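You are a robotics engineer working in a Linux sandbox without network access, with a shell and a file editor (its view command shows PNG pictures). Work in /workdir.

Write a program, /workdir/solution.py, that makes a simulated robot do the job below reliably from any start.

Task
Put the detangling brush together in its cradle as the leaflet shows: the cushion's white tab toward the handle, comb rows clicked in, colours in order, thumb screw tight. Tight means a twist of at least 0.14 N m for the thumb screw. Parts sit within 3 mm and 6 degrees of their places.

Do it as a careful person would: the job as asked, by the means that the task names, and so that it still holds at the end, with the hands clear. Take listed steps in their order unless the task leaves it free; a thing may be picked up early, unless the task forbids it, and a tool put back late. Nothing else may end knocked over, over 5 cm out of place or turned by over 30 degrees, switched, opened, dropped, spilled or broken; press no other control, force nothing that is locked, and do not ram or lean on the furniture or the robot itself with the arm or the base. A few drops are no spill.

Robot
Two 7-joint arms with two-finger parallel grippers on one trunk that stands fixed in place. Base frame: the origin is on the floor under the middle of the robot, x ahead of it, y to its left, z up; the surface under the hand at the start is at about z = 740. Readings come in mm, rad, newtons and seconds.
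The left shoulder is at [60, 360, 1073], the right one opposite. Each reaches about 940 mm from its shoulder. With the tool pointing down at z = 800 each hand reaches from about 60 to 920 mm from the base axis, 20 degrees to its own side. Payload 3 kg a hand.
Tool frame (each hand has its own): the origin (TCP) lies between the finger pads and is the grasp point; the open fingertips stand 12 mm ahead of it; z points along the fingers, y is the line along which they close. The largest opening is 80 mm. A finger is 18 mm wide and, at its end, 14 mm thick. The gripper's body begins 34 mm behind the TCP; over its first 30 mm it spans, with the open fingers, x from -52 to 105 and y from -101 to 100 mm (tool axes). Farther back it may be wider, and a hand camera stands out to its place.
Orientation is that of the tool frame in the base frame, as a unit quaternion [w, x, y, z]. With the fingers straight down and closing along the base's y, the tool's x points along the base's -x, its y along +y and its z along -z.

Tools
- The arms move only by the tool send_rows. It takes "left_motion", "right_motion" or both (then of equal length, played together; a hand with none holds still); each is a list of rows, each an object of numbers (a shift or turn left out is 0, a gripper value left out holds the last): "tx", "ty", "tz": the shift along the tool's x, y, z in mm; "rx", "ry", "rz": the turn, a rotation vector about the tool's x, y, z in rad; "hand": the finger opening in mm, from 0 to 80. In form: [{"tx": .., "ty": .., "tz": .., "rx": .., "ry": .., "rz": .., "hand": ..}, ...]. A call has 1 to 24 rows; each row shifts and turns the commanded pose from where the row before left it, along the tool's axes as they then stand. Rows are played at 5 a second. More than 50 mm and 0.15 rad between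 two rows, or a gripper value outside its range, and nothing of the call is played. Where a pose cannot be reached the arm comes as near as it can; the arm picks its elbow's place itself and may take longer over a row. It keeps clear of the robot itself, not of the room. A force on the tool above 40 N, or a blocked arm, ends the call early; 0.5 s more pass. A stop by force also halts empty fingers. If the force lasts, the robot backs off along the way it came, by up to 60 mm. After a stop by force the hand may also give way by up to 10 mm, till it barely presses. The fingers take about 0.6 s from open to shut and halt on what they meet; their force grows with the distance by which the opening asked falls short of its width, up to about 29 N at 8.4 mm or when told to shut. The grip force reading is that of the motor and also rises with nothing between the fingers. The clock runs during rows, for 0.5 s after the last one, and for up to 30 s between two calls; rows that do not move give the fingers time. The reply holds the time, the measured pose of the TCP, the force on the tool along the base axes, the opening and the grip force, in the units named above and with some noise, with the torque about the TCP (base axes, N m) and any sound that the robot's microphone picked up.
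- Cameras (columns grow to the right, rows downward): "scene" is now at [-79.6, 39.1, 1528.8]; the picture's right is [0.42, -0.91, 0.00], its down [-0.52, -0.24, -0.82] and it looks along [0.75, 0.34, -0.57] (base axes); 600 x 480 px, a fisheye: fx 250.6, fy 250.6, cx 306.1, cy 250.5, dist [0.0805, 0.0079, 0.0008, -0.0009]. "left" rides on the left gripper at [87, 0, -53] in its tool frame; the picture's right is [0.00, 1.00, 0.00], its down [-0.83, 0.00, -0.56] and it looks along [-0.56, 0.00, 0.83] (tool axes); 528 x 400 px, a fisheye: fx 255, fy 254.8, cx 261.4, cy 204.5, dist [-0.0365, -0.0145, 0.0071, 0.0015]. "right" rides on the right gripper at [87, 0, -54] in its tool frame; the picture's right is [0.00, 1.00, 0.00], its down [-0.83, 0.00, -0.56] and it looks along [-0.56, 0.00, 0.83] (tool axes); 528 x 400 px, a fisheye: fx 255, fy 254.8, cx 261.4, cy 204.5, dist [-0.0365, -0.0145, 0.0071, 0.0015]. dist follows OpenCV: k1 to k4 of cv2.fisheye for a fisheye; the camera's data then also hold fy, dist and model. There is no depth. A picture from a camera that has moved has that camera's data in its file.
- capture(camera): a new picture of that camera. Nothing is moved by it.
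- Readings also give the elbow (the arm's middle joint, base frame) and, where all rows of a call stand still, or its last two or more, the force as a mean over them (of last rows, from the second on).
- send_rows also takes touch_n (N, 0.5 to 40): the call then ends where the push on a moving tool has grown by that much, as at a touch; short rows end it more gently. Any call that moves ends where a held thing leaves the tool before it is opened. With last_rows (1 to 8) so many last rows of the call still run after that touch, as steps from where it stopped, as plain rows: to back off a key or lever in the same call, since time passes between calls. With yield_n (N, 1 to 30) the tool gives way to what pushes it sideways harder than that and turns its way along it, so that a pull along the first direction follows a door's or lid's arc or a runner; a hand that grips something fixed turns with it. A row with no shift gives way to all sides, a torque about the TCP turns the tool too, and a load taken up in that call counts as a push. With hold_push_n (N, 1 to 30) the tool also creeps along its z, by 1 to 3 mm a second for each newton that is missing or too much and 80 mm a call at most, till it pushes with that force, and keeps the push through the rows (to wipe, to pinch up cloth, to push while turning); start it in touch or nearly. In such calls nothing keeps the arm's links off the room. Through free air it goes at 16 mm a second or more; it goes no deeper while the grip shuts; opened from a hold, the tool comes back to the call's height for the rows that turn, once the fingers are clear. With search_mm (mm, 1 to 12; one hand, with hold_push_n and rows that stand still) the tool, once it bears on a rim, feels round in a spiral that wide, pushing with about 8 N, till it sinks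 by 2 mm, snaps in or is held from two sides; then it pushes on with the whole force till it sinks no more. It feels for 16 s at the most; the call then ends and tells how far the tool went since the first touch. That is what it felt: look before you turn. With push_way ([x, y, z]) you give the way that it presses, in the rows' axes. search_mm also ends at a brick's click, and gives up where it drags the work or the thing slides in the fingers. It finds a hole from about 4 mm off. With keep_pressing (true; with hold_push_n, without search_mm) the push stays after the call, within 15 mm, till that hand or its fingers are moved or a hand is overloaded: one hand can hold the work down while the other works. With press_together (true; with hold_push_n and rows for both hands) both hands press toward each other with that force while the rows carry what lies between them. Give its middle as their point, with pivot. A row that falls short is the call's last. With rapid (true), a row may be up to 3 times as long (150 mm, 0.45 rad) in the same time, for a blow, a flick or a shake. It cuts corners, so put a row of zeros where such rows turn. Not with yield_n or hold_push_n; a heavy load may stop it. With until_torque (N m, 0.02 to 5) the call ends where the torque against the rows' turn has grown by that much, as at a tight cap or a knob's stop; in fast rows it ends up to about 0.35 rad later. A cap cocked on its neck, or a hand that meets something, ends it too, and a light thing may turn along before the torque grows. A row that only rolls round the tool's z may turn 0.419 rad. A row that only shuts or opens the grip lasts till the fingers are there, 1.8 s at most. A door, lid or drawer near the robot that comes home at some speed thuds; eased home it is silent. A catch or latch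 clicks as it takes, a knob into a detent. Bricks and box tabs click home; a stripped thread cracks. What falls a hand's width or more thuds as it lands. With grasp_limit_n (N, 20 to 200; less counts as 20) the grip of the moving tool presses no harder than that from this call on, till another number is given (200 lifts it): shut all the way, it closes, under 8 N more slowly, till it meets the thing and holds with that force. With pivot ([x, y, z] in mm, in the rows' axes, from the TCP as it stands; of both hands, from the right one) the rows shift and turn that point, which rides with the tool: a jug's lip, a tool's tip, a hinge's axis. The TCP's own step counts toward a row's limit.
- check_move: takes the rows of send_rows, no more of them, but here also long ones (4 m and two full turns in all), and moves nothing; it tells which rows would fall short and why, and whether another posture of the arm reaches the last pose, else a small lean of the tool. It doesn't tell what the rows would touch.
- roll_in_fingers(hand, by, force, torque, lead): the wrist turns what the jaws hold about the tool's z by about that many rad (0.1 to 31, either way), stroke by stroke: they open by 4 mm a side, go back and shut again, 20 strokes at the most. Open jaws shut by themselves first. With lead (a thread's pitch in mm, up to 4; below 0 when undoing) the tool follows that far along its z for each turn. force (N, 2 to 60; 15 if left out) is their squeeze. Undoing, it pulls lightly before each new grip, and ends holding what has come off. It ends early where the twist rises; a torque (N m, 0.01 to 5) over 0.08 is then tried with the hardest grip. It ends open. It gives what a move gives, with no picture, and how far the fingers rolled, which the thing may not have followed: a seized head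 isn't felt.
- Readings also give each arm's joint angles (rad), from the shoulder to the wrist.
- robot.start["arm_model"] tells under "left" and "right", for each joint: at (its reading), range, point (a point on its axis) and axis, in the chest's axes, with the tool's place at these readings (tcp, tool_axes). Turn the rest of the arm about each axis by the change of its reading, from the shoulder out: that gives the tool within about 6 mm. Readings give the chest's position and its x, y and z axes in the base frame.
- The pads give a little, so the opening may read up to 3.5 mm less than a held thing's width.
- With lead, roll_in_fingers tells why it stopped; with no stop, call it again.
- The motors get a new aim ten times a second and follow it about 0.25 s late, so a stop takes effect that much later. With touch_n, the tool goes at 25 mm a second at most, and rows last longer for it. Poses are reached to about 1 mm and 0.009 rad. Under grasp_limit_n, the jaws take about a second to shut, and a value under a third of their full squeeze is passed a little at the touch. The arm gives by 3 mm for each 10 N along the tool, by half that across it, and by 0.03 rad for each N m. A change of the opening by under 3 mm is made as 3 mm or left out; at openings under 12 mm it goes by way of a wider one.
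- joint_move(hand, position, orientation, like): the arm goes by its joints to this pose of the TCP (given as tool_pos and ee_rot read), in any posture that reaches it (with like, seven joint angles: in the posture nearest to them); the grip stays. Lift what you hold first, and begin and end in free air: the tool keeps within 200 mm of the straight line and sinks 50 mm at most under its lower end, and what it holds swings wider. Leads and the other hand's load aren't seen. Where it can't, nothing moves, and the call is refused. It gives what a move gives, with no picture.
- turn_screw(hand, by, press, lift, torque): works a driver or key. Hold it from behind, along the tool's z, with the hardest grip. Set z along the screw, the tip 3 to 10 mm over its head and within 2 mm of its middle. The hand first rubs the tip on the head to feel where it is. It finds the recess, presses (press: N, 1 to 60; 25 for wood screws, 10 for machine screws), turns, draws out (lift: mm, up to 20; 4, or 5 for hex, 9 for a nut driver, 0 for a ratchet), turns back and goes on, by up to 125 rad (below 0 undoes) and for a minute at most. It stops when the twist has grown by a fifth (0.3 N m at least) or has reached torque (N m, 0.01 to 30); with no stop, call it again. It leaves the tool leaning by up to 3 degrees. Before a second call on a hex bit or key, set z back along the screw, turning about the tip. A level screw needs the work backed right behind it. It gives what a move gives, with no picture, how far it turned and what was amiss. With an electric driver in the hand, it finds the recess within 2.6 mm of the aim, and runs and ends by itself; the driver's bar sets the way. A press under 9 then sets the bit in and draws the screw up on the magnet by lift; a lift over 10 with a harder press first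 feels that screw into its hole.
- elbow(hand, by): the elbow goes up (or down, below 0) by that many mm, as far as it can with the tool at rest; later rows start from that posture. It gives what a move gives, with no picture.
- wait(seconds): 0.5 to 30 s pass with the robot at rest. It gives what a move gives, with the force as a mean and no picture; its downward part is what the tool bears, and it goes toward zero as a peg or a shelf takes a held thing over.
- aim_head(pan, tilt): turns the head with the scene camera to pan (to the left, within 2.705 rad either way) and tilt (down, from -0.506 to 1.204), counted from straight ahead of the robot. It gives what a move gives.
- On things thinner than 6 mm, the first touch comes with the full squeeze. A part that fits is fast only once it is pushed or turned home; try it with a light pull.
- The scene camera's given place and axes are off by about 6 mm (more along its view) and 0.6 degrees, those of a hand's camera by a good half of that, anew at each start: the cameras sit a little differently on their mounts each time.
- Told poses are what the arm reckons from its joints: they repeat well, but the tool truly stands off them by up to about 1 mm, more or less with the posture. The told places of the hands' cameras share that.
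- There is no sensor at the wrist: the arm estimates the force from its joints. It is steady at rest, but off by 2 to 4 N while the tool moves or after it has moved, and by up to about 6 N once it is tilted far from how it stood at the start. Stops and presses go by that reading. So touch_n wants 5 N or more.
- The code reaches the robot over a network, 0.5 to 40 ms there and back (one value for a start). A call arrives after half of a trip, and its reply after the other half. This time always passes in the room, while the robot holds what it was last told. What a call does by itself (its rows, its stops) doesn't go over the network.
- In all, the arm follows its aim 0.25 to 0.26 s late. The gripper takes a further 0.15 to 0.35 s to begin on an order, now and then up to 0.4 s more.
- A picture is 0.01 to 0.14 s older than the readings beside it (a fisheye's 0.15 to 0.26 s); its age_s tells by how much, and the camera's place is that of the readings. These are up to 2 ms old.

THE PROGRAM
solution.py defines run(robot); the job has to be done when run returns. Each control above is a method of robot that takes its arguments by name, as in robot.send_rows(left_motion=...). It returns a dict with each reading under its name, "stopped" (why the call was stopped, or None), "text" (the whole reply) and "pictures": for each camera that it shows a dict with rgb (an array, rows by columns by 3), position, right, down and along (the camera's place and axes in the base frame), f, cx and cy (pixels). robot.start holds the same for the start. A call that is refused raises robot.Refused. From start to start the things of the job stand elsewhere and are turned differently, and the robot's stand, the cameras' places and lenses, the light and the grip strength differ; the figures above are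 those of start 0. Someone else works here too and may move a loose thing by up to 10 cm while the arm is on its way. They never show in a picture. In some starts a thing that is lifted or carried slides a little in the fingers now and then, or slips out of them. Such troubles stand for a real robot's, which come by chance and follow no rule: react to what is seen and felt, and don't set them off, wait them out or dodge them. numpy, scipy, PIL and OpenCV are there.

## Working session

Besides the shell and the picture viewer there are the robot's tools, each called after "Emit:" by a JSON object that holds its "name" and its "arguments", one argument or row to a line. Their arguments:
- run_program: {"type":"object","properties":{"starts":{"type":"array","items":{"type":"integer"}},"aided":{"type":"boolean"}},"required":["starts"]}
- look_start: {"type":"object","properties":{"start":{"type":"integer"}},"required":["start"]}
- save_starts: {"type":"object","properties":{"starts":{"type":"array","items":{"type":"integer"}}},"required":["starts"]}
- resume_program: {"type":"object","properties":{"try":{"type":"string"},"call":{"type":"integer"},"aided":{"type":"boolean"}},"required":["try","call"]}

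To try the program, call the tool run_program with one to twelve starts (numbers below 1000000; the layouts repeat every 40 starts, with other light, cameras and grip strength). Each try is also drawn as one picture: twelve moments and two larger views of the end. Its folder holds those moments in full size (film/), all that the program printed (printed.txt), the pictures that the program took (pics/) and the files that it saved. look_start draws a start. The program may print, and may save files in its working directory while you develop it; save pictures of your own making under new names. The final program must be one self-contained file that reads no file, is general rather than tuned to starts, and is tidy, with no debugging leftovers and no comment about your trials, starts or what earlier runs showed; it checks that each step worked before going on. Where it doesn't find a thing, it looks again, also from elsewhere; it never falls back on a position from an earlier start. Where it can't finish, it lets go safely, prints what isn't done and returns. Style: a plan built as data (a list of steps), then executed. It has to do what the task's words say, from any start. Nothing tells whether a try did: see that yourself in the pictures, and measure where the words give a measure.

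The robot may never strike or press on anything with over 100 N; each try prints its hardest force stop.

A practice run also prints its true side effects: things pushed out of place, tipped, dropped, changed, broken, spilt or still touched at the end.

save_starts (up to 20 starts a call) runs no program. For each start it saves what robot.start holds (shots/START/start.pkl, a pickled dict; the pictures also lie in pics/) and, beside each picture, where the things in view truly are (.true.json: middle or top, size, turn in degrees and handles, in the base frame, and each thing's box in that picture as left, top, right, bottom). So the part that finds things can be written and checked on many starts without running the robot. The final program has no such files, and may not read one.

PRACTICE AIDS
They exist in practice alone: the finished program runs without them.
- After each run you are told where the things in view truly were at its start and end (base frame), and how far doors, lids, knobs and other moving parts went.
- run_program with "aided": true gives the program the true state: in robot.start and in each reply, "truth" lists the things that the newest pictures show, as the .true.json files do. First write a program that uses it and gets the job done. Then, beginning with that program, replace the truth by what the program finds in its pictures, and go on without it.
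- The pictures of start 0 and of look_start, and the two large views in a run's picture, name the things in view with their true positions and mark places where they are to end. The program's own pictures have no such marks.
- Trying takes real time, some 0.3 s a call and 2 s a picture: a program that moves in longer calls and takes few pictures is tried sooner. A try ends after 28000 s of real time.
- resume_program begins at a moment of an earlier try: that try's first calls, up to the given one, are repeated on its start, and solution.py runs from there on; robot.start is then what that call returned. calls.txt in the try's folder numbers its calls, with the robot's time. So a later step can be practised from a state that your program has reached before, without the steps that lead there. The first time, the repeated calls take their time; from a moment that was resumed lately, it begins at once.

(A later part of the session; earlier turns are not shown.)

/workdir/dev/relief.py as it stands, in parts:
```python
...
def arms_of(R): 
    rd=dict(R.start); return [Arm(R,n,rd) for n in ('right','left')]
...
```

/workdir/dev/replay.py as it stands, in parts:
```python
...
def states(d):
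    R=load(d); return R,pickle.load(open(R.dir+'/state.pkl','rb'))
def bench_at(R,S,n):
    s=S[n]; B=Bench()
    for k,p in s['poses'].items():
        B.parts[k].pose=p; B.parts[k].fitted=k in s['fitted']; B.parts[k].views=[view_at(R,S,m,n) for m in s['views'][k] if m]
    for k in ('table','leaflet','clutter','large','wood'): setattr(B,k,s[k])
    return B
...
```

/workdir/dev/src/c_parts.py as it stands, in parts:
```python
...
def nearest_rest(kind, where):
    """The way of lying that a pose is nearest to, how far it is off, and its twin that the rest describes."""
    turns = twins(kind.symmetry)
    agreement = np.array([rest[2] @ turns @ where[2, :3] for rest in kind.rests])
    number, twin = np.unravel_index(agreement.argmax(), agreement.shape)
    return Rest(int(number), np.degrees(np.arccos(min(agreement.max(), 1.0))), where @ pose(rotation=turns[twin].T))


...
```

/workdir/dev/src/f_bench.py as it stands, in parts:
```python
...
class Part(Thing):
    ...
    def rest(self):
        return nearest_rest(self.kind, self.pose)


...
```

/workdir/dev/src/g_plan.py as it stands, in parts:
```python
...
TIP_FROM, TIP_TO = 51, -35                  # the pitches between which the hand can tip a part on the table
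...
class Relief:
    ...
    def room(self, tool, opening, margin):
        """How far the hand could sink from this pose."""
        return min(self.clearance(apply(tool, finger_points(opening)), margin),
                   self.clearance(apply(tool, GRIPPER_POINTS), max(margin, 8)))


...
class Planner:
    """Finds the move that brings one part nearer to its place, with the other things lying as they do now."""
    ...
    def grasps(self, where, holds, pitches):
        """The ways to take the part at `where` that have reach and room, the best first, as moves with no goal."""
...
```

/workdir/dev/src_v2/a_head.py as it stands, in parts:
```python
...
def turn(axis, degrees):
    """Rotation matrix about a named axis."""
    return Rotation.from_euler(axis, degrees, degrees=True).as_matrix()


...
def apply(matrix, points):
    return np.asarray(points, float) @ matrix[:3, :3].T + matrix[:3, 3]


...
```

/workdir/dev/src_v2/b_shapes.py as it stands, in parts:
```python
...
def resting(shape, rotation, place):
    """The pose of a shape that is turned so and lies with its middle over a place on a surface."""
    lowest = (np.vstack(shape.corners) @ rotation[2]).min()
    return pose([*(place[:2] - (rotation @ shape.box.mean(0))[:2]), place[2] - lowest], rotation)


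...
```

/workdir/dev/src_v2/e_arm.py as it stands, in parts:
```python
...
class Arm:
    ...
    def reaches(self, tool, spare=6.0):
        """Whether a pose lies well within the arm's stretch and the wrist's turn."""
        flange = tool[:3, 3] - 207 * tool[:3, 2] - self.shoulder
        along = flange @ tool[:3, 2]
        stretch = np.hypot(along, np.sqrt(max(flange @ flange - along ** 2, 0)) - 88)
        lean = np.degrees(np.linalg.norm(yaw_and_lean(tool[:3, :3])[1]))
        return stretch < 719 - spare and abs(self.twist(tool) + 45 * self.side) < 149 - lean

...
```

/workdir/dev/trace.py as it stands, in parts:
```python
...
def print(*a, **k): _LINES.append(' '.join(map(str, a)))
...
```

```bash
cd /workdir; cat dev/src/g_plan.py
```

```text
# ---------------------------------------------------------------- choosing the next move

LOW_CLUTTER, TALL_CLUTTER = 42.0, 150.0     # heights taken for things outside the kit; large ones may be tall
MARGINS = 5.0, 3.5, 2.5, 1.5                # room on each side of a finger, the most wished for first
PITCHES = 0, 10, -10, 20, -20, 30, -30
TIP_FROM, TIP_TO = 51, -35                  # the pitches between which the hand can tip a part on the table
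STEEP_YAWS = 90, 75, 105, 60, 120           # the right hand's yaws at such a pitch
STAGE, SIDING = (-170, -130), (-150, 160)   # from the brush: where parts are turned, and where they are put aside

# A move takes a part by `grasp` (the tool's pose in the part's frame) from the pose `origin` to the pose `goal`.
Move = namedtuple('Move', 'purpose part arm grasp width margin origin goal')


class Relief:
    """A height map of the table with these things on it, in cells of a millimetre."""
    SIZE = np.array([800, 1500])

    def __init__(self, bench, things, large=LOW_CLUTTER):
        self.origin = bench.back.middle[:2] - self.SIZE / 2
        heights = np.zeros(self.SIZE, np.float32)
        np.maximum.at(heights, self.cells(bench.clutter), np.where(bench.large, large, LOW_CLUTTER))
        heights = cv2.dilate(heights, np.ones((7, 7), np.uint8))
        behind = 6 - bench.before_leaflet(np.moveaxis(np.indices(self.SIZE), 0, -1) + self.origin)
        heights = np.maximum(heights, behind / np.tan(np.radians(LEAFLET_LEAN))).astype(np.float32) + bench.table
        for thing in things:
            points = thing.skin()
            np.maximum.at(heights, self.cells(points), points[:, 2] + 1)
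        self.maps = {0: heights}

    def cells(self, points):
        return tuple(np.clip(np.round(points[..., :2] - self.origin), 0, self.SIZE - 1).astype(int).T)

    def clearance(self, points, margin):
        """The least height of these points over whatever lies within `margin` of them."""
        if margin not in self.maps:
            span = np.arange(-int(margin), int(margin) + 1)
            self.maps[margin] = cv2.dilate(self.maps[0], (np.hypot(span, span[:, None]) <= margin).astype(np.uint8))
        return float((points[:, 2] - self.maps[margin][self.cells(points)]).min())

    def room(self, tool, opening, margin):
        """How far the hand could sink from this pose."""
        return min(self.clearance(apply(tool, finger_points(opening)), margin),
                   self.clearance(apply(tool, GRIPPER_POINTS), max(margin, 8)))


def grasp_pose(where, hold, flip, pitch):
    """The tool's pose for a hold from above on a part at `where`; None if the hold's line is too steep."""
    across = flip * where[:3, :3] @ hold.axis
    if abs(across[2]) > 0.65:
        return None
    ahead = unit(np.cross(UP, across))
    down = np.cross(ahead, across)
    rotation = np.column_stack([ahead, across, down]) @ turn('y', pitch)
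    touch = rotation @ (-9 * np.clip(pitch / 40, -1, 1), 0, 12)
    lowest = max(rotation @ (side * 9, 0, 12) @ down for side in (-1, 1))
    return pose(apply(where, hold.point) + ahead * hold.lead - touch + down * (touch @ down - lowest + hold.depth), rotation)


class Planner:
    """Finds the move that brings one part nearer to its place, with the other things lying as they do now."""

    def __init__(self, bench, arms, part, *without):
        self.bench, self.arms, self.part, self.kind = bench, arms, part, part.kind
        self.others = bench.things(part, *without)
        self.relief = Relief(bench, self.others)

    @cached_property
    def loose_relief(self):
        return Relief(self.bench, [thing for thing in self.others if thing in self.bench.loose()])

    def grasps(self, where, holds, pitches):
        """The ways to take the part at `where` that have reach and room, the best first, as moves with no goal."""
        options = []
        for hold, flip, pitch in product(holds, (1, -1), pitches):
            tool = grasp_pose(where, hold, flip, pitch)
            steep = pitch > max(PITCHES)
            if tool is None or steep and abs(wrap(yaw_and_lean(tool[:3, :3])[0] - STEEP_YAWS[0])) > 40:
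                continue
            grasp = inverse(where) @ tool
            cost = hold.cost + 0.25 * abs(pitch) + 15 * sum(near(grasp, other, 6, 15) for other in self.part.failed)
            for number, arm in enumerate(self.arms[:1] if steep else self.arms):
                if arm.reaches(tool):
                    handy = cost + 4 * number + abs(arm.twist(tool) + 45 * arm.side) / 90
                    options += [(3 * margin - handy, Move(None, self.part, arm, grasp, hold.width, margin, where, None))
                                for margin in (MARGINS[:1] if steep else MARGINS)]
        return (move for _, move in ranked(options) if self.has_room(where, move, move.margin))

    def has_room(self, where, move, margin):
        return self.relief.room(where @ move.grasp, move.width + 2 * move.margin, margin) > 0.5

    def fitting(self, where):
        """Straight into its seat, with the camera over the brush's handle if the part allows."""
        rest = nearest_rest(self.kind, where)
        if rest.number != self.kind.ready or rest.degrees > 12:
            return None
        homes = [self.bench.home(self.part) @ pose(rotation=twin) for twin in twins(self.kind.symmetry)]
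        for move in self.grasps(where, [self.kind.hold], [self.kind.pitch]):
            goal = max(homes, key=lambda home: (home @ move.grasp)[:3, 0] @ self.bench.back.pose[:3, 0])
            tool = goal @ move.grasp
            if tool[2, 2] < -0.7 and move.arm.reaches(tool) and self.loose_relief.room(tool, move.width + 8, 3.5) > 0.5:
                return move._replace(purpose='fit', goal=goal)

    def tipping(self, where):
        """A quarter turn about the line of the fingers, toward the way of lying from which it is fitted."""
        now = nearest_rest(self.kind, where)
        if now.number == self.kind.ready or now.degrees > 12:
            return None
        place = [*apply(where, self.kind.shape.box.mean(0))[:2], self.bench.table]
        for move in self.grasps(where, [hold for hold in self.kind.holds if hold.cost < 15], [TIP_FROM]):
            turned = (where @ move.grasp)[:3, :3] @ turn('y', TIP_TO - TIP_FROM) @ move.grasp[:3, :3].T
            goal = resting(self.kind.shape, turned, place)
            then, tool = nearest_rest(self.kind, goal), goal @ move.grasp
            if (then.degrees < 8 and then.number in {self.kind.ready, 0} - {now.number}
                    and move.arm.reaches(tool) and self.relief.room(tool, move.width + 16, move.margin) > 0.5):
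                return move._replace(purpose='tip', goal=goal)

    def onward(self, where):
        return self.fitting(where) or self.tipping(where)

    def free_poses(self, where, offset, level=True):
        """Poses on free wood near an offset from the brush, those with most room first.

        The part lies in the way that is nearest to `where` or, if it is not to be level, is tilted as it is there.
        """
        wished = self.bench.back.pose[:3, 3] + [*offset, 0]
        places = (wished + lattice(np.arange(-60, 101, 20), np.arange(-160, 161, 20), 0)).reshape(-1, 3)
        free = cv2.distanceTransform((self.relief.maps[0] < self.bench.table + 1).astype(np.uint8), cv2.DIST_L2, 3)
        merits = np.minimum(free[self.relief.cells(places)], 125) - 0.15 * np.linalg.norm(places - wished, axis=1)
        entries = [(merit, place) for merit, place in zip(merits, places) if self.bench.on_wood(place) > 50]
        if level:
            rest = nearest_rest(self.kind, where)
            rotation = self.kind.rests[rest.number] @ rest.pose[:3, :3].T @ where[:3, :3]
            yaws = STEEP_YAWS if self.kind.symmetry < 360 else (-90, -45, -135, 0, 180)
        else:
            rotation, yaws = where[:3, :3], (0, 45, -45)
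        poses = [resting(self.kind.shape, turn('z', yaw) @ rotation, place)
                 for _, place in distinct(entries, lambda a, b: np.linalg.norm(a[1] - b[1]) > 30, 8) for yaw in yaws]
        return [goal for goal in poses if self.relief.clearance(apply(goal, self.kind.shape.skin[0]), 8) > -1]

    def placing(self, moves, goals):
        """The first of these moves that can end at one of these poses, or a few mm over it."""
        for move, goal in ((move, goal) for move in moves for goal in goals):
            if move.arm.reaches(goal @ move.grasp):
                room = self.relief.room(goal @ move.grasp, move.width + 10, MARGINS[0])
                if room > -5:
                    return move._replace(purpose='shift', goal=shifted(goal, UP * max(0.0, 1 - room)))

    def shifting(self, offset):
        """To a free place, if possible one from which it can go on."""
        where = self.part.pose
        moves = list(islice(self.grasps(where, self.kind.holds, PITCHES), 40))
        goals = self.free_poses(where, offset) if moves else []
        return (self.placing(moves, [goal for goal in goals if offset == STAGE and self.onward(goal)])
                or self.placing(moves, goals) or self.placing(moves, self.free_poses(where, offset, level=False)))

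    def dragging(self):
        """Over the table under the shut fingertips, to a place where there is room to take it."""
        where, skin = self.part.pose, self.part.skin()
        top = skin[skin[:, 2] > skin[:, 2].max() - 1.5]
        spot = apply(inverse(where), top[np.linalg.norm(top - top.mean(0), axis=1).argmin()])
        presses = [Hold(spot, turn('z', yaw) @ LEFT @ where[:3, :3], 0, 0, 0) for yaw in range(0, 180, 15)]
        presses = list(islice(self.grasps(where, presses, PITCHES), 20))
        for length, way in product((30, 55, 80, 110), range(0, 360, 15)):
            path = [shifted(where, turn('z', way) @ AHEAD * by) for by in range(length, 0, -5)]
            if (all(self.relief.clearance(apply(step, self.kind.shape.skin[0]), 1.5) > -1.5 for step in path)
                    and self.bench.on_wood(path[0][:3, 3]) > 25
                    and any(move.margin == MARGINS[0] and self.has_room(path[0], move, 10)
                            for move in self.grasps(path[0], self.kind.holds, PITCHES[:3]))):
                for move in presses:
                    if all(move.arm.reaches(step @ move.grasp) and self.has_room(step, move, move.margin) for step in path):
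                        return move._replace(purpose='drag', goal=path[0])

    def best(self):
        return self.onward(self.part.pose) or self.shifting(STAGE)


def next_move(bench, arms, part):
    """A move for the part, or one that first takes away what lies on it, on its seat or in the way."""
    def put_aside(parts):
        return next(filter(None, (Planner(bench, arms, other).shifting(SIDING) for other in parts)), None)

    distances = {other: part.distance(other.skin(5)).min() for other in bench.loose()
                 if other is not part and other.pose is not None}
    others, planner = sorted(distances, key=distances.get), Planner(bench, arms, part)
    return (put_aside(other for other in others if distances[other] < 1 and other.rest.degrees > 5 or bench.on_brush(other))
            or planner.best()
            or put_aside(other for other in others if distances[other] < 60 and Planner(bench, arms, part, other).best())
            or planner.dragging()
            or put_aside(other for other in others if distances[other] < 120))
```

```bash
cd /workdir; cat dev/src/d_vision.py
```

```text
# ---------------------------------------------------------------- pictures

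WOOD = np.array([188.0, 156.0, 112.0])      # every picture is balanced so that the table has this colour

BAND = 10.0                                 # width of the border round a thing that should not have its tone

# tone: middle and half width of the hue, then the ranges of saturation and value
TONES = {
    'red': (3, 11, (0.42, 1.5), (0.12, 2.0)),
    'orange': (23, 8, (0.64, 1.5), (0.42, 2.0)),
    'yellow': (49, 9, (0.48, 1.5), (0.20, 2.0)),
    'green': (112, 40, (0.22, 1.5), (0.10, 2.0)),
    'blue': (213, 32, (0.22, 1.5), (0.12, 2.0)),
    'pink': (-20, 16, (0.24, 0.75), (0.15, 2.0)),
    'purple': (277, 30, (0.14, 1.5), (0.08, 2.0)),
    'brown': (21, 8, (0.30, 0.80), (0.05, 0.62)),
    'black': (0, 400, (-1.0, 0.32), (-1.0, 0.40)),
    'white': (0, 400, (-1.0, 0.23), (0.45, 2.0)),
    'steel': (0, 400, (-1.0, 0.30), (0.10, 2.0)),
    'shaded pink': (-10, 22, (0.24, 0.85), (0.03, 2.0)),
    'shaded steel': (0, 400, (-1.0, 0.45), (0.10, 0.62)),
    'wood': (34, 9, (0.20, 0.68), (0.25, 2.0)),
}


def ramp(values, width):
    return np.clip(values / width + 0.5, 0, 1)


def sample(image, pixels):
    """Values of an image at fractional pixels."""
    if not pixels.size:
        return np.zeros(pixels.shape[:-1] + image.shape[2:])
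    flat = pixels.reshape(1, -1, 2).astype(np.float32)
    parts = [cv2.remap(image, flat[:, start:start + 30000], None, cv2.INTER_LINEAR, borderMode=cv2.BORDER_REPLICATE)[0]
             for start in range(0, flat.shape[1], 30000)]
    return np.concatenate(parts).reshape(pixels.shape[:-1] + image.shape[2:])


class View:
    """One picture of a hand camera. `mount` is that camera's correction, shared by all its views."""

    def __init__(self, picture, tool, opening, mount):
        self.lens = picture
        self.tool, self.opening, self.mount = tool, opening, mount
        axes = np.column_stack([picture['right'], picture['down'], picture['along']])
        self.told = pose(picture['position'], Rotation.from_matrix(axes).as_matrix())
        self.clear = self.clear_pixels()
        self.rgb = self.balanced(np.asarray(picture['rgb'], np.float32))
        self.hsv = cv2.cvtColor(cv2.GaussianBlur(self.rgb, (0, 0), 0.6) / 255, cv2.COLOR_RGB2HSV)
        self.smooth = cv2.GaussianBlur(np.sqrt(self.rgb + 6) * 16, (0, 0), 0.6)
        self.maps = {}

    def camera(self, mount=None):
        return self.told @ small_pose(self.mount if mount is None else mount)

    def project(self, points, mount=None):
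        local = apply(inverse(self.camera(mount)), points)
        spread = np.maximum(np.hypot(local[..., 0], local[..., 1]), 1e-9)
        angle = np.minimum(np.arctan2(spread, local[..., 2]), 1.5)
        bent = angle * np.polyval([*self.lens['dist'][::-1], 1.0], angle ** 2) / spread
        return np.stack([self.lens['cx'] + self.lens['f'] * bent * local[..., 0],
                         self.lens['cy'] + self.lens['fy'] * bent * local[..., 1]], -1)

    def ground(self, pixels, height):
        """Where the rays through these pixels meet a level plane."""
        flat = (np.asarray(pixels, float) - (self.lens['cx'], self.lens['cy'])) / (self.lens['f'], self.lens['fy'])
        bent = np.maximum(np.linalg.norm(flat, axis=-1, keepdims=True), 1e-9)
        angle = bent
        for _ in range(5):
            angle = bent / np.polyval([*self.lens['dist'][::-1], 1.0], angle ** 2)
        camera = self.camera()
        rays = np.concatenate([flat / bent * np.sin(angle), np.cos(angle)], -1) @ camera[:3, :3].T
        return camera[:3, 3] + rays * (height - camera[2, 3]) / np.minimum(rays[..., 2:], -1e-3)

    def paint(self, image, corners, value=1):
        """Fill the outlines of convex bodies, each given by its corners in the base frame."""
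        for points in corners:
            pixels = np.clip(self.project(points), -2000, 2000)
            cv2.fillConvexPoly(image, cv2.convexHull(np.round(pixels * 16).astype(np.int32)), value, shift=4)
        return image

    def clear_pixels(self):
        """1 where the picture shows the room and not the lens's rim, the gripper or its fingers."""
        rows, columns = self.lens['rgb'].shape[:2]
        v, u = np.mgrid[:rows, :columns]
        u, v = (u - self.lens['cx']) / self.lens['f'], (v - self.lens['cy']) / self.lens['f']
        clear = ((np.hypot(u, v) < 0.99) & (v < 0.66 - 0.28 * u ** 2)).astype(np.uint8)
        pieces = [shell(np.subtract(low, 0.6), np.add(high, 0.6), 50) + LEFT * self.opening / 2 for low, high in FINGER]
        return self.paint(clear, [apply(self.tool, piece * (1, side, 1)) for piece in pieces for side in (-1, 1)], 0)

    def balanced(self, rgb):
        hsv = cv2.cvtColor(rgb / 255, cv2.COLOR_RGB2HSV)
        wood = (self.clear > 0) & (np.abs(hsv[..., 0] - 36) < 11) & (np.abs(hsv[..., 1] - 0.42) < 0.2) & (hsv[..., 2] > 0.25)
        return rgb * (WOOD / np.median(rgb[wood], axis=0)).astype(np.float32) if wood.sum() > 2000 else rgb

    def likeness(self, tone):
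        """From 0 to 1, how much each pixel has this tone."""
        if tone not in self.maps:
            hue, width, (pale, vivid), (dark, bright) = TONES[tone]
            h, s, v = cv2.split(self.hsv)
            if pale > 0.4:      # glare pales a vivid colour, but brightens it as well
                s = s * np.clip(2.2 * v - 0.5, 1.0, max(1.2, pale / 0.43))
            self.maps[tone] = (ramp(width - np.abs(wrap(h - hue)), 6) * ramp(s - pale, 0.12) * ramp(vivid - s, 0.12)
                               * ramp(v - dark, 0.12) * ramp(bright - v, 0.12)).astype(np.float32)
        return self.maps[tone]

    def shows(self, pixels):
        inside = ((pixels > 1) & (pixels < np.array(self.clear.shape[::-1]) - 2)).all(-1)
        return inside & (sample(self.clear, pixels) > 0)


class Thing:
    """A shape at a pose. `slack` is how far a fit may move it: three shifts and three turns along `axes`."""

    def __init__(self, shape, where, slack=None, axes=LEVEL):
        self.shape, self.pose, self.axes = shape, where, axes
        self.slack = None if slack is None else np.array(slack, float)

    @property
    def middle(self):
        return apply(self.pose, self.shape.box.mean(0))

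    def corners(self):
        return [apply(self.pose, points) for points in self.shape.corners]

    def skin(self, every=1):
        return apply(self.pose, self.shape.skin[0][::every])

    def distance(self, points):
        return self.shape.distance(apply(inverse(self.pose), points))

    def hides(self, points, eye):
        local = inverse(self.pose)
        starts = apply(local, points)
        return self.shape.blocks_rays(starts, unit(apply(local, eye) - starts), near=1.0)

    def overlap(self, view):
        """From 0 to 1, how well the outline covers a patch of the thing's tone; None if it is out of view."""
        pixels = view.project(apply(self.pose, self.shape.body))
        if view.shows(pixels).mean() < 0.6:
            return None
        scale = view.lens['f'] / np.linalg.norm(view.camera()[:3, 3] - self.middle)
        inside, band = stamp(pixels[:, ::-1], view.clear.shape, self.shape.spacing / 2 * scale, BAND * scale)
        band *= 1 - cv2.dilate(inside, np.ones((3, 3), np.uint8), iterations=round(1.5 * scale))
        like = view.likeness(self.shape.tone) * view.clear
        return float((like * inside).sum() / ((inside * view.clear).sum() + 1.5 * (like * band).sum()))

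    def support(self, view, others=()):
        """From 0 to 1, the share of the thing's visible edges that the view bears out."""
        points, _, found, weight = match_edges(view, self, others, 1.5)
        misses = np.linalg.norm(view.project(apply(self.pose, points)) - found, axis=1)
        return float(((weight > 0.08) & (misses < 1.0)).sum() / max(len(points), 20))

    def marks(self, view):
        """From 0 to 1, how well the view shows the thing's pieces of another tone where they should be."""
        points, tones = self.shape.skin
        marked = tones != self.shape.tone
        if not marked.any():
            return 0.0
        points = apply(self.pose, points[marked])
        pixels = view.project(points[~self.hides(points, view.camera()[:3, 3])])
        return float((sample(view.likeness(tones[marked][0]), pixels) * view.shows(pixels)).sum() / (len(pixels) + 20))


def stamp(spots, size, spacing, width):
    """Masks of the area that these spots dot and of a band round it."""
    spots = np.round(spots).astype(int)
    spots = spots[((spots >= 0) & (spots < size)).all(1)]
    inside = np.zeros(size, np.uint8)
    inside[spots[:, 0], spots[:, 1]] = 1
    close, wide = (np.ones((2 * round(reach) + 1,) * 2, np.uint8) for reach in (spacing / 2 + 0.2, width))
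    inside = cv2.morphologyEx(inside, cv2.MORPH_CLOSE, close)
    return inside.astype(np.float32), (cv2.dilate(inside, wide) - inside).astype(np.float32)


def sightings(view, shape, rest, centre, spans, grain, turns):
    """Slide and turn a shape's outline over the surface at `centre`: (overlap, pose), the best first."""
    points = apply(resting(shape, rest, np.zeros(3)), shape.body)
    level = points[:, 2].mean()
    cells = lattice(*[np.arange(-span, span, grain) for span in spans], level)
    pixels = view.project(centre + cells)
    like = sample(view.likeness(shape.tone), pixels) * view.shows(pixels)
    if like.sum() * grain ** 2 < 80:
        return []
    sight = view.camera()[:3, 3] - centre
    parallax = (level - points[:, 2:]) * sight[:2] / sight[2]
    size = int((np.linalg.norm(points[:, :2], axis=1).max() + np.abs(parallax).max() + BAND) / grain) + 1
    found = []
    for yaw in range(0, 360, turns):
        spots = (points[:, :2] @ turn('z', yaw)[:2, :2].T + parallax) / grain + size
        inside, band = stamp(spots, (2 * size + 1,) * 2, shape.spacing / 2 / grain, BAND / grain)
        covered, spilt = (cv2.filter2D(like, -1, mask, borderType=cv2.BORDER_CONSTANT) for mask in (inside, band))
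        overlap = covered / (inside.sum() + spilt)
        for _ in range(3):
            best = np.unravel_index(overlap.argmax(), overlap.shape)
            found.append((float(overlap[best]), resting(shape, turn('z', yaw) @ rest, centre + cells[best] * (1, 1, 0))))
            cv2.circle(overlap, tuple(map(int, best[::-1])), size, 0, -1)
    return ranked(found)


def tumbled(views, shape, place):
    """Poses in any turn, over a place, at which a shape's outline covers its tone in all views: (overlap, pose)."""
    size = np.linalg.norm(np.ptp(shape.box, axis=0))
    across = np.arange(-size / 2 - 50, size / 2 + 50, 3)
    cells = place + np.stack([lattice(across, across, z) for z in range(0, 100, 3)])
    likes = [view.likeness(shape.tone) * view.clear for view in views]
    labels, count = ndimage.label(np.all([sample(like, view.project(cells)) > 0.5 for view, like in zip(views, likes)], 0))
    if not count:
        return []
    weights = np.exp(-((cells - place)[..., :2] ** 2).sum(-1) / 60 ** 2)
    centre = cells[labels == 1 + np.bincount(labels.ravel(), weights.ravel())[1:].argmax()].mean(0)
    grain = np.sqrt(len(shape.body)) * shape.spacing / 52
    side = int(1.6 * size / grain)
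    crops = []
    for view, like in zip(views, likes):
        cell = grain * view.lens['f'] / np.linalg.norm(view.camera()[:3, 3] - centre)
        corner = view.project(centre) - cell * side / 2
        pixels = corner + cell * (np.moveaxis(np.indices((side, side)), 0, -1) + 0.5)
        widened = cv2.dilate(like, np.ones((2 * int(cell / 3) + 1,) * 2, np.uint8))
        crops.append((view, corner, cell, sample(widened, pixels), view.shows(pixels)))
    random, middle = np.random.default_rng(0), shape.body.mean(0)
    points = random.permutation(shape.body)[:600] - middle

    def overlaps(steps):
        placed, total = points @ Rotation.from_rotvec(-steps[:, 3:]).as_matrix() + steps[:, None, :3], 0.0
        for view, corner, cell, patch, seen in crops:
            masks = np.zeros((len(steps), side, side), bool)
            masks[(np.arange(len(steps)), *np.clip((view.project(placed) - corner) / cell, 0, side - 1).astype(int).T)] = True
            total += (masks * patch).sum((1, 2)) / np.maximum(masks * seen, patch).sum((1, 2)).clip(1) / len(views)
        return total

    steps = np.column_stack([random.normal(centre, size / 30, (1500, 3)), Rotation.random(1500, random).as_rotvec()])
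    steps = steps[np.argsort(-overlaps(steps))[:80]]
    best = overlaps(steps)
    for stride in np.geomspace(1, 0.12, 110):
        tried = steps + stride * random.normal(0, [size / 20] * 3 + [0.14] * 3, steps.shape)
        result = overlaps(tried)
        steps[result > best], best = tried[result > best], np.maximum(result, best)
    return [(overlap, small_pose(step) @ pose(-middle)) for overlap, step in zip(best, steps)]


def ranked(entries):
    return sorted(entries, key=lambda entry: -entry[0])


def distinct(entries, differ, count):
    """The best few entries that differ from all better ones."""
    taken = []
    for entry in ranked(entries):
        if len(taken) < count and all(differ(entry, other) for other in taken):
            taken.append(entry)
    return taken


def match_edges(view, thing, others, reach):
    """Look across each visible edge of a thing for the step in the picture.

    Returns the edge points (own frame), their normals and found places in the picture, and a weight each.
    """
    eye = view.camera()[:3, 3]
    points, tangents, across, owner, rim = thing.shape.visible_edges(apply(inverse(thing.pose), eye))
    world = apply(thing.pose, points)
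    pixels = view.project(world)
    along = unit(view.project(apply(thing.pose, points + 0.2 * tangents)) - pixels)
    normals = along[:, ::-1] * (1, -1)
    outward = view.project(apply(thing.pose, points + 0.2 * across)) - pixels
    normals *= np.where((normals * outward).sum(1) < 0, -1, 1)[:, None]
    keep = view.shows(pixels + 2 * normals) & view.shows(pixels - 2 * normals)
    for other in others:
        keep[keep] = ~other.hides(world[keep], eye)
    points, pixels, along, normals, owner, rim = (c[keep] for c in (points, pixels, along, normals, owner, rim))
    if not len(points):
        return points, normals, pixels, np.zeros(0)

    offsets = np.arange(-reach - 2.5, reach + 2.6, 0.5)
    grid = (pixels[:, None, None] + offsets[None, :, None, None] * normals[:, None, None]
            + np.array([-1.0, 0, 1])[None, None, :, None] * along[:, None, None])
    profile = sample(view.smooth, grid).mean(2)
    step = np.linalg.norm(profile[:, 2:] - profile[:, :-2], axis=2)
    tones = np.array([block.tone for block in thing.shape.blocks])[owner]
    like = np.zeros(profile.shape[:2])
    for tone in set(tones):
        like[tones == tone] = sample(view.likeness(tone), grid[tones == tone]).mean(2)
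    before, middle, after = step[:, 2:-4], step[:, 3:-3], step[:, 4:-2]
    inner, outer = like[:, :-8], like[:, 8:]
    fits = np.where(rim[:, None], np.clip(inner - outer, 0, 1) + 0.05 * inner, 0.5 * np.maximum(inner, outer) + 0.05)
    places = offsets[4:-4]
    score = ((middle >= before) & (middle > after)) * middle / (middle + 12) * fits
    best = (score * np.exp(-0.5 * (places / reach) ** 2)).argmax(1)
    pick = np.arange(len(best)), best
    bend = np.minimum(before[pick] - 2 * middle[pick] + after[pick], -1e-6)
    found = places[best] + 0.25 * np.clip((before[pick] - after[pick]) / bend, -1, 1)
    return points, normals, pixels + found[:, None] * normals, score[pick]


def fit(thing, views, others=(), reaches=(5, 3, 2, 1.5), mount_slack=None):
    """Move a thing till its edges lie on those in the views; with `mount_slack`, the camera's mount too."""
    start, mount = thing.pose, views[0].mount
    slack = np.concatenate([thing.slack, mount_slack or []])
    state = np.concatenate([np.zeros(6), mount if mount_slack else []])
    probes = np.diag([0.01] * 3 + [1e-4] * 3)

    def misses(view, points, normals, found, step=0.0, shift=0.0):
        placed = apply(nudged(start, state[:6] + step, thing.axes), points)
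        return ((view.project(placed, view.mount + shift) - found) * normals).sum(1)

    for reach in reaches:
        matches = [(view, *match_edges(view, thing, others, reach)) for view in views]
        for _ in range(3):
            matrix, vector = np.diag(slack ** -2.0), -state / slack ** 2
            for *match, weight in matches:
                miss = misses(*match)
                slopes = [(misses(*match, step=probe) - miss) / probe.sum() for probe in probes]
                if mount_slack:
                    slopes += [(misses(*match, shift=probe) - miss) / probe.sum() for probe in probes]
                trusted = np.array(slopes) * weight / (1 + (miss / (0.4 * reach)) ** 2) ** 2
                matrix += trusted @ np.transpose(slopes)
                vector -= trusted @ miss
            state += np.linalg.solve(matrix, vector)
            if mount_slack:
                mount[:] = state[6:]
        thing.pose = nudged(start, state[:6], thing.axes)
    return thing
```

```bash
cd /workdir; cat dev/stress.py dev/trace.py; cat dev/replay.py; cat dev/troubles.sh; ls runs | tail -15; ls runs/022_start33
```

```text
# ======== dev stress: drop parts over the brush ========
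_rng = None; _dropped = set()
_insert = Job.insert
def _insert2(j):
    global _rng
    if _rng is None: _rng = np.random.default_rng(int(abs(j.robot.start['right_tool_pos'][0] * 977 + j.arms[0].mount[0] * 1e4)) + STRESS_SEED)
    name = j.held.part.name
    if name not in _dropped and _rng.random() < STRESS.get(name, STRESS['row']):
        _dropped.add(name)
        off = np.array([_rng.uniform(-35, 8), _rng.uniform(-25, 25), 0]) * _rng.choice([0.15, 1, 1])
        j.travel(shifted(j.held.goal @ j.held.grasp, off + UP * _rng.uniform(42, 50)))
        j.arm.grip(j.held.width + 10); j.arm.send(REST * 3); j.arm.move(shifted(j.arm.aim, UP * 20)); j.arm.grip(0)
        raise Stopped(f'DROPPED at {off.round()}')
    _dropped.add(name)
    _insert(j)
Job.insert = _insert2
STRESS_SEED = 0
STRESS = {'cushion': 0.6, 'row': 0.4, 'frame': 0.7, 'thumb screw': 0.7}


# ======== dev trace ========
import pickle, traceback, time as _time
_LOG = []
class _Recorder:
    def __init__(s, robot):
        s.robot, s.start, s.Refused, s.n, s.truth, s.t = robot, robot.start, robot.Refused, 0, {}, 0
        s.note(robot.start); _LOG.append(('start', {}, s.slim(robot.start)))
    def note(s, r):
        for o in r.get('truth') or []: s.truth[o['name']] = o
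        s.t = r.get('time_s', s.t)
    def slim(s, r):
        r = dict(r); r['text'] = '\n'.join(l for l in r.get('text', '').split('\n') if not l.startswith('truth'))
        r['pictures'] = {k: {a: b for a, b in v.items() if a != 'rgb'} for k, v in (r.get('pictures') or {}).items()}
        return r
    def __getattr__(s, name):
        def call(**a):
            s.n += 1
            r = getattr(s.robot, name)(**a); s.note(r); _LOG.append((name, a, s.slim(r)))
            extra = [l.replace('the force on the tool changed by as much as was asked','TOUCH').split('; the commanded pose')[0][:200] for l in r.get('text', '').split('\n') if l and not l.startswith(('left_', 'right_', 'time_s', 'chest', 'head pan', 'left joints', 'right joints', 'truth'))]
            if name != 'capture' and (r.get('stopped') or 'heard' in r['text'] or 'hold_push_n' in a or (name == 'roll_in_fingers' and 'rose' in r['text'])):
                h = a.get('hand') or ('left' if 'left_motion' in a else 'right')
                print(f'      #{s.n} {name}', {k: v for k, v in a.items() if 'motion' not in k and k != 'push_way'}, r[h + '_tool_pos'], 'F', r[h + '_contact_force'], 'op', r[h + '_opening'], extra)
            return r
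        return call
_R = None
def _tname(n): return {'cushion': 'brush cushion', 'frame': 'brush frame'}.get(n, n.replace(' row', ' comb row'))
def _err(p):
    t = _R.truth.get(_tname(p.name))
    if p.pose is None: return f'{p.name} LOST' + (f" true {t['centre']}" if t else '')
    return f"{p.name} {p.middle.round(1)} r{p.rest.number}/{p.rest.degrees:.0f} " + (f"ov {p.overlap(p.views[0]) or 0:.2f} sup {p.support(p.views[0]):.2f} nv{len(p.views)}" if p.views else '') + (f" err {(p.middle - t['centre']).round(1)} ttilt {t['tilt']}" if t else '')
def _wrap(cls, name, before=None, after=None):
    f = getattr(cls, name)
    def g(self, *a, **k):
        if before: print(f'#{_R.n} t{_R.t:.0f} {name}', before(self, *a, **k))
        r = f(self, *a, **k)
        if after and after(self, r, *a, **k) != 'ok': print(f'   #{_R.n} {name} ->', after(self, r, *a, **k))
        return r
    setattr(cls, name, g)
    for i, st in enumerate(PLAN):
        if st[1] is f: PLAN[i] = (st[0], g, *st[2:])
_wrap(Job, 'survey', after=lambda j, r: f'table {j.bench.table:.2f} back {j.bench.back.pose[:3,3].round(1)} mounts {[a.mount[:3].round(1) for a in j.arms]}\n     ' + '\n     '.join(_err(p) for p in j.bench.loose()))
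_wrap(Job, 'inspect', after=lambda j, r, p: _err(p))
_wrap(Job, 'seek', before=lambda j, p: p.name, after=lambda j, r, p: _err(p))
_wrap(Job, 'pick', after=lambda j, r, m, w: f'op {j.arm.opening}')
_wrap(Job, 'approach', before=lambda j, m: f"{m.purpose} {m.arm.name} w{m.width} m{m.margin} lean {np.degrees(np.linalg.norm(yaw_and_lean((m.part.pose@m.grasp)[:3,:3])[1])):.0f} {_err(m.part)}", after=lambda j, r, m: 'ok' if r is not None else 'REPLAN ' + _err(m.part))
_sight = Job.sight_seat
def _sight2(j):
    g = j.held.grasp; b = j.bench.back.pose; r = _sight(j); d = pose_step(j.held.grasp @ inverse(g))
    seat = j.bench.parts[j.held.part.kind.seat]
    print(f'   #{_R.n} sight: inhand {d[:3].round(2)} {np.degrees(d[3:]).round(1)} back {(j.bench.back.pose[:3,3]-b[:3,3])[:2].round(2)} seat {apply(inverse(j.bench.back.pose), seat.pose[:3,3])[:2].round(2)} home {(r@j.held.grasp)[:3,3].round(1)}')
    return r
Job.sight_seat = _sight2
_wrap(Bench, 'sits', after=lambda b, r, p, v: f'{r} ' + _err(p))
_wrap(Job, 'screw_gap', after=lambda j, r, p: f'{r:.1f} ' + _err(p))
_wrap(Job, 'calibrate', after=lambda j, r, v: f'{r:.2f}')
_wrap(Job, 'tighten', before=lambda j, n: '', after=lambda j, r, n: 'tight')
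_wrap(Job, 'recover', before=lambda j: f'op {j.arm.opening} held {j.held is not None}')
_STATE = {}
_look = Arm.look
def _look2(a):
    v = _look(a); j = _JOB[0]; b = j.bench
    _STATE[_R.n] = dict(mount=a.mount.copy(), poses={k: p.pose for k, p in b.parts.items()}, fitted=[k for k, p in b.parts.items() if p.fitted],
        views={k: [getattr(w, 'n', 0) for w in p.views] for k, p in b.parts.items()}, held=j.held and (j.held.part.name, j.held.grasp, j.held.purpose), caller=traceback.extract_stack()[-3].name,
        table=b.table, leaflet=b.leaflet, clutter=b.clutter, large=b.large, wood=b.wood, truth=dict(_R.truth))
    v.n = _R.n
    return v
Arm.look = _look2
_JOB = [None]
_init = Job.__init__
def _init2(j, r): _init(j, r); _JOB[0] = j
Job.__init__ = _init2
_LINES = []
_print = print
def print(*a, **k): _LINES.append(' '.join(map(str, a)))
_run = run
def run(robot):
    global _R
    np.set_printoptions(suppress=True, linewidth=200)
    _R = _Recorder(robot); t0 = _time.process_time()
    try: _run(_R)
    except Exception: print('CRASH', traceback.format_exc())
    trouble = [l for l in _LINES if not l.startswith(('#', ' '))]
    print(f'END calls {_R.n} t {_R.t:.0f} cpu {_time.process_time()-t0:.0f}')
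    _print('TIGHT' if any('-> tight' in l for l in _LINES) else 'FAILED', len(trouble), 'troubles')
    if getattr(robot, 'replay', 0) != 1:
        pickle.dump(_LOG, open('log.pkl', 'wb')); pickle.dump(_STATE, open('state.pkl', 'wb')); open('trace.txt', 'w').write('\n'.join(_LINES) + '\n')
"""replay a logged run offline: R=load(dir); views by call number"""
import sys; sys.path.insert(0,'/workdir/dev')
from lib import *
np.set_printoptions(suppress=True,linewidth=200)
def load(d):
    d=d if '/' in d else glob.glob(f'/workdir/runs/{d}')[0]
    L=pickle.load(open(d+'/log.pkl','rb'))
    files=dict(zip([i for i,l in enumerate(L) if l[0]=='capture'],sorted((f for f in glob.glob(d+'/pics/*.png') if '/000_' not in f),key=lambda f:int(os.path.basename(f).split('_')[0]))))
    class Robot:
        replay=1
        class Refused(Exception): pass
        class Over(BaseException): pass
        def __init__(s): s.n=0; s.log=L; s.dir=d; s.start=s.full(0); s.stop=10**9
        def full(s,n):
            r=dict(L[n][2]); r['pictures']={k:dict(v,rgb=cv2.imread(files[n] if n else f'{d}/pics/000_{k}.png')[...,::-1].copy()) for k,v in r['pictures'].items()}; return r
        def view(s,n,mount=None):
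            r=s.full(n); cam=L[n][1]['camera']; r={**next(l[2] for l in L[n::-1] if cam+'_ee_rot' in l[2]),**r}; return View(r['pictures'][cam],tool_of(r,cam),r[cam+'_opening'],np.zeros(6) if mount is None else mount)
        def __getattr__(s,name):
            def call(**a):
                s.n+=1
                if s.n>=min(len(L),s.stop+1) or L[s.n][0]!=name: raise s.Over(f'at {s.n}: {name}')
                return s.full(s.n)
            return call
    return Robot()
def upto(d,n):
    """the Job as it stood when call n had been answered and the next call was asked for"""
    R=load(d); R.stop=n; J=Job(R)
    try:
        for words,action,*a in PLAN:
            for _ in range(ATTEMPTS):
                try: action(J,*a); break
                except Stopped as e: print('  ',R.n,words,e); J.recover()
    except R.Over as e: print('replay ended',e)
    return J,R
def mounts_of(d):
    """quick: calibrate only"""
    import types
    R=load(d); J=Job(R); J.bench.take_stock=lambda v:None; J.survey(); return J,R
def states(d):
    R=load(d); return R,pickle.load(open(R.dir+'/state.pkl','rb'))
def bench_at(R,S,n):
    s=S[n]; B=Bench()
    for k,p in s['poses'].items():
        B.parts[k].pose=p; B.parts[k].fitted=k in s['fitted']; B.parts[k].views=[view_at(R,S,m,n) for m in s['views'][k] if m]
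    for k in ('table','leaflet','clutter','large','wood'): setattr(B,k,s[k])
    return B
def view_at(R,S,n,now=None):
    cam=R.log[n][1]['camera']; last=max(m for m in S if R.log[m][1]['camera']==cam)
    v=R.view(n,S[last]['mount']); v.n=n; return v
#!/bin/bash
for d in /workdir/runs/$1_start*; do echo "${d##*start}: $(tail -1 $d/trace.txt) replans $(grep -c REPLAN $d/trace.txt)"; grep -v "^[# ]" $d/trace.txt | grep -v "^END" | sed 's/; the commanded pose.*//; s/stopped in row [0-9]* ([a-z]* hand): //; s/^Not done.*/Not done/' | uniq -c | cut -c4-150; done
021_start32
021_start33
021_start34
022_start15
022_start19
022_start23
022_start24
022_start33
022_start35
022_start36
022_start37
022_start38
022_start39
022_start40
022_start44
calls.txt
film
film.png
log.pkl
pics
printed.txt
solution.py
state.pkl
trace.txt
```

```bash
cd /workdir; cut -c1-200 runs/022_start33/trace.txt | tail -80
```

```text
   #810 pick -> op 32.7
#816 t1186 approach shift right w32.5 m5.0 lean 0 red row [ 471.7 -261.8  758.7] r2/1  err [-0.3  2.2  0.7] ttilt 90
   #825 pick -> op 32.7
      #829 send_rows {'touch_n': 6.0} [472.2, -261.5, 767.1] F [-0.2, 0.0, 1.6] op 32.7 ['stopped in row 14 (right hand): TOUCH']
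click the red comb row in: the red row did not get to its place
#831 t1207 recover op 40.5 held False
#832 t1208 approach shift right w32.5 m5.0 lean 0 red row [ 471.7 -261.8  758.7] r2/1  err [-1.3 -0.8  0.7] ttilt 90
   #840 pick -> op 32.4
#846 t1228 approach shift right w32.5 m5.0 lean 0 red row [ 471.7 -261.8  758.7] r2/2  err [-0.3  0.2  0.7] ttilt 90
   #855 pick -> op 32.4
      #859 send_rows {'touch_n': 6.0} [472.1, -262.2, 767.5] F [-0.6, -0.6, 1.1] op 32.4 ['stopped in row 14 (right hand): TOUCH']
#861 t1249 approach shift right w32.5 m5.0 lean 0 red row [ 471.7 -261.8  758.7] r2/3  err [-0.3  0.2  0.7] ttilt 90
   #870 pick -> op 32.4
#876 t1270 approach shift right w32.5 m5.0 lean 0 red row [ 471.7 -261.8  758.7] r2/4  err [-0.3  0.2  0.7] ttilt 90
   #885 pick -> op 32.4
#891 t1290 approach shift right w32.5 m5.0 lean 0 red row [ 471.7 -261.8  758.6] r2/5  err [-0.3  0.2  0.6] ttilt 90
   #900 pick -> op 32.4
#906 t1311 approach shift right w32.5 m5.0 lean 0 red row [ 471.7 -261.8  758.6] r2/7  err [-0.3 -0.8  0.6] ttilt 90
   #915 pick -> op 32.4
      #919 send_rows {'touch_n': 6.0} [472.0, -262.9, 766.8] F [-0.9, -0.8, 0.3] op 32.4 ['stopped in row 14 (right hand): TOUCH']
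#921 t1331 approach shift right w32.5 m5.0 lean 0 red row [ 471.7 -261.8  758.4] r2/10  err [-0.3  1.2  0.4] ttilt 90
   #930 pick -> op 32.4
      #934 send_rows {'touch_n': 6.0} [472.2, -261.8, 766.8] F [-1.1, -1.0, 0.1] op 32.4 ['stopped in row 14 (right hand): TOUCH']
   #943 inspect -> red row [ 471.9 -263.   758.7] r2/0 ov 0.88 sup 0.87 nv2 err [-0.1  0.   0.7] ttilt 90
#943 t1361 approach shift right w32.5 m5.0 lean 0 red row [ 471.9 -263.   758.7] r2/0 ov 0.88 sup 0.87 nv2 err [-0.1  0.   0.7] ttilt 90
   #951 pick -> op 32.4
      #955 send_rows {'touch_n': 6.0} [471.5, -261.7, 767.0] F [-0.7, -1.9, 0.2] op 32.4 ['stopped in row 14 (right hand): TOUCH']
#957 t1384 approach shift right w32.5 m5.0 lean 0 red row [ 471.7 -261.8  758.7] r2/0  err [-0.3  0.2  0.7] ttilt 90
   #966 pick -> op 32.7
#972 t1405 approach shift right w32.5 m5.0 lean 0 red row [ 471.7 -261.8  758.7] r2/0  err [-1.3  0.2  0.7] ttilt 90
   #981 pick -> op 32.4
      #985 send_rows {'touch_n': 6.0} [472.4, -261.1, 767.4] F [-2.0, -1.7, 0.1] op 32.4 ['stopped in row 14 (right hand): TOUCH']
#987 t1426 approach shift right w32.5 m5.0 lean 0 red row [ 471.7 -261.8  758.7] r2/0  err [-0.3  0.2  0.7] ttilt 90
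   #996 pick -> op 32.7
#1002 t1446 approach shift right w32.5 m5.0 lean 0 red row [ 471.7 -261.8  758.7] r2/0  err [-0.3 -0.8  0.7] ttilt 90
   #1011 pick -> op 32.4
      #1015 send_rows {'touch_n': 6.0} [472.0, -261.2, 767.1] F [-1.0, -0.3, 1.4] op 32.4 ['stopped in row 14 (right hand): TOUCH']
#1017 t1466 approach shift right w32.5 m5.0 lean 0 red row [ 471.7 -261.8  758.7] r2/0  err [-0.3  0.2  0.7] ttilt 90
   #1026 pick -> op 32.7
click the red comb row in: the red row did not get to its place
#1032 t1486 recover op 40.5 held False
#1033 t1487 approach shift right w32.5 m5.0 lean 0 red row [ 471.7 -261.8  758.7] r2/0  err [-0.3 -0.8  0.7] ttilt 90
   #1041 pick -> op 32.4
      #1045 send_rows {'touch_n': 6.0} [472.5, -261.7, 767.4] F [-1.9, 0.4, -0.3] op 32.4 ['stopped in row 14 (right hand): TOUCH']
#1047 t1507 approach shift right w32.5 m5.0 lean 0 red row [ 471.7 -261.8  758.7] r2/0  err [-0.3  0.2  0.7] ttilt 90
   #1056 pick -> op 32.4
#1062 t1527 approach shift right w32.5 m5.0 lean 0 red row [ 471.7 -261.8  758.7] r2/0  err [0.7 0.2 0.7] ttilt 90
   #1071 pick -> op 32.4
      #1075 send_rows {'touch_n': 6.0} [472.1, -261.8, 767.0] F [-1.6, -0.1, 1.1] op 32.4 ['stopped in row 14 (right hand): TOUCH']
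#1077 t1548 approach shift right w32.5 m5.0 lean 0 red row [ 471.7 -261.8  758.7] r2/0  err [-0.3  0.2  0.7] ttilt 90
   #1086 pick -> op 32.7
#1092 t1569 approach shift right w32.5 m5.0 lean 0 red row [ 471.7 -261.8  758.7] r2/0  err [-0.3  0.2  0.7] ttilt 90
   #1101 pick -> op 32.4
      #1105 send_rows {'touch_n': 6.0} [471.7, -261.5, 767.3] F [-0.6, -0.3, 1.0] op 32.4 ['stopped in row 14 (right hand): TOUCH']
#1107 t1589 approach shift right w32.5 m5.0 lean 0 red row [ 471.7 -261.8  758.7] r2/0  err [-0.3  0.2  0.7] ttilt 90
   #1116 pick -> op 32.4
      #1120 send_rows {'touch_n': 6.0} [472.3, -262.9, 768.0] F [-0.9, 1.2, -0.5] op 32.4 ['stopped in row 14 (right hand): TOUCH']
#1122 t1611 approach shift right w32.5 m5.0 lean 0 red row [ 471.7 -261.8  758.7] r2/0  err [-0.3  0.2  0.7] ttilt 90
   #1131 pick -> op 32.4
#1137 t1631 approach shift right w32.5 m5.0 lean 0 red row [ 471.7 -261.8  758.7] r2/0  err [-0.3  0.2  0.7] ttilt 90
   #1146 pick -> op 32.7
#1152 t1652 approach shift right w32.5 m5.0 lean 0 red row [ 471.7 -261.8  758.7] r2/0  err [-0.3  0.2  0.7] ttilt 90
   #1161 pick -> op 32.4
      #1165 send_rows {'touch_n': 6.0} [472.4, -262.1, 767.5] F [-1.7, 0.6, 1.0] op 32.4 ['stopped in row 14 (right hand): TOUCH']
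#1167 t1673 approach shift right w32.5 m5.0 lean 0 red row [ 471.7 -261.8  758.7] r2/0  err [0.7 0.2 0.7] ttilt 90
   #1176 pick -> op 32.4
#1182 t1693 approach shift right w32.5 m5.0 lean 0 red row [ 471.7 -261.8  758.7] r2/0  err [-0.3 -0.8  0.7] ttilt 90
   #1191 pick -> op 32.4
      #1195 send_rows {'touch_n': 6.0} [471.4, -261.5, 767.2] F [-0.3, -1.5, 1.9] op 32.4 ['stopped in row 14 (right hand): TOUCH']
#1197 t1714 approach shift right w32.5 m5.0 lean 0 red row [ 471.7 -261.8  758.7] r2/0  err [0.7 0.2 0.7] ttilt 90
   #1206 pick -> op 32.4
#1212 t1735 approach shift right w32.5 m5.0 lean 0 red row [ 471.7 -261.8  758.7] r2/0  err [-0.3  0.2  0.7] ttilt 90
   #1221 pick -> op 32.4
#1227 t1755 approach shift right w32.5 m5.0 lean 0 red row [ 471.7 -261.8  758.7] r2/0  err [-0.3  0.2  0.7] ttilt 90
   #1236 pick -> op 32.4
      #1240 send_rows {'touch_n': 6.0} [471.7, -261.0, 766.5] F [-1.0, 0.2, 0.6] op 32.4 ['stopped in row 14 (right hand): TOUCH']
click the red comb row in: the red row did not get to its place
#1242 t1776 recover op 40.5 held False
Not done: click the red comb row in; click the orange comb row in; click the yellow comb row in; click the green comb row in; click the blue comb row in; lay the frame on; set the thumb screw in its h
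END calls 1245 t 1781 cpu 232
```

```bash
cd /workdir; cat > /tmp/t33.py <<'E'
from replay import *
from relief import arms_of
R,S=states('022_start33')
n=max(S); B=bench_at(R,S,n); arms=arms_of(R); p=B.parts['red row']
P=Planner(B,arms,p); where=p.pose
print(p.rest.number,p.rest.degrees)
place=[*apply(where, p.kind.shape.box.mean(0))[:2], B.table]
for move in P.grasps(where,[h for h in p.kind.holds if h.cost<15],[TIP_FROM]):
    turned = (where @ move.grasp)[:3, :3] @ turn('y', TIP_TO - TIP_FROM) @ move.grasp[:3, :3].T
    goal = resting(p.kind.shape, turned, place)
    then, tool = nearest_rest(p.kind, goal), goal @ move.grasp
    print(move.grasp[:3,3].round(1), move.width, then.number, then.degrees, move.arm.reaches(tool), P.relief.room(tool, move.width + 16, move.margin))
E
./py /tmp/t33.py; cat dev/relief.py; sed -n 1,201p dev/src/b_shapes.py | grep -n "FINGER\|GRIPPER\|def " 
```

```text
2 0.0
[ 3.7 11.7 16.2] 32.5 0 3.9999998569196387 True -5.156625730431983
[ 3.7 17.7 16.2] 32.5 0 3.9999998569196387 True -4.738086887845498
[ 3.7  5.7 16.2] 32.5 0 3.9999998569196387 True -5.575164573018583
[ 3.7 22.7 16.2] 32.5 0 3.9999998569196387 True -4.389304519023312
[ 3.7  0.7 16.2] 32.5 0 3.9999998569196387 True -5.923946941840768
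from replay import *
def arms_of(R): 
    rd=dict(R.start); return [Arm(R,n,rd) for n in ('right','left')]
def draw(B,P,c,span=130,tool=None,op=40,sc=3):
    m=P.relief.maps[0]-B.table; o=np.round(c[:2]-P.relief.origin).astype(int)
    im=cv2.applyColorMap(np.clip(m*5,0,255).astype(np.uint8),cv2.COLORMAP_VIRIDIS)
    im[P.relief.cells(P.part.skin())]=(0,0,255)
    if tool is not None: im[P.relief.cells(apply(tool,finger_points(op)))]=(255,255,255)
    im=im[o[0]-span:o[0]+span,o[1]-span:o[1]+span][::-1,::-1]
    return cv2.resize(im,None,fx=sc,fy=sc,interpolation=cv2.INTER_NEAREST)
7:    def __init__(self, centre, size, heights, radius=0.0, tone=None, cut=False, taper=1.0):
13:    def scale(self, z):
16:    def distance(self, points):
26:    def outline(self, spacing):
44:    def place(self, section, z):
49:    def levels(self, spacing):
53:    def creases(self, spacing):
67:    def flanks(self, eye, spacing):
89:    def __init__(self, blocks, spacing=2.0):
107:    def hull(block):
114:    def distance(self, points):
122:    def skin(self):
134:    def body(self):
139:    def blocks_rays(self, starts, ways, near=0.6, far=140.0):
154:    def visible_edges(self, eye):
179:def resting(shape, rotation, place):
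185:def shell(low, high, spacing):
193:FINGER = [((-9, 0, -8), (9, 14, 12)), ((-10, 0, -18), (10, 20, -8)), ((-10.5, 2, -40), (10.5, 28, -18))]
194:GRIPPER = [((-32, -102, -100), (32, 102, -34)), ((-52, -50, -110), (0, 50, -45)), ((0, -50, -110), (75, 50, -35)),
196:FINGER_POINTS = np.vstack([shell(low, high, 2) for low, high in FINGER])
197:GRIPPER_POINTS = np.vstack([shell(low, high, 8) for low, high in GRIPPER])
200:def finger_points(opening):
201:    return np.vstack([(FINGER_POINTS + LEFT * opening / 2) * (1, side, 1) for side in (-1, 1)])
```

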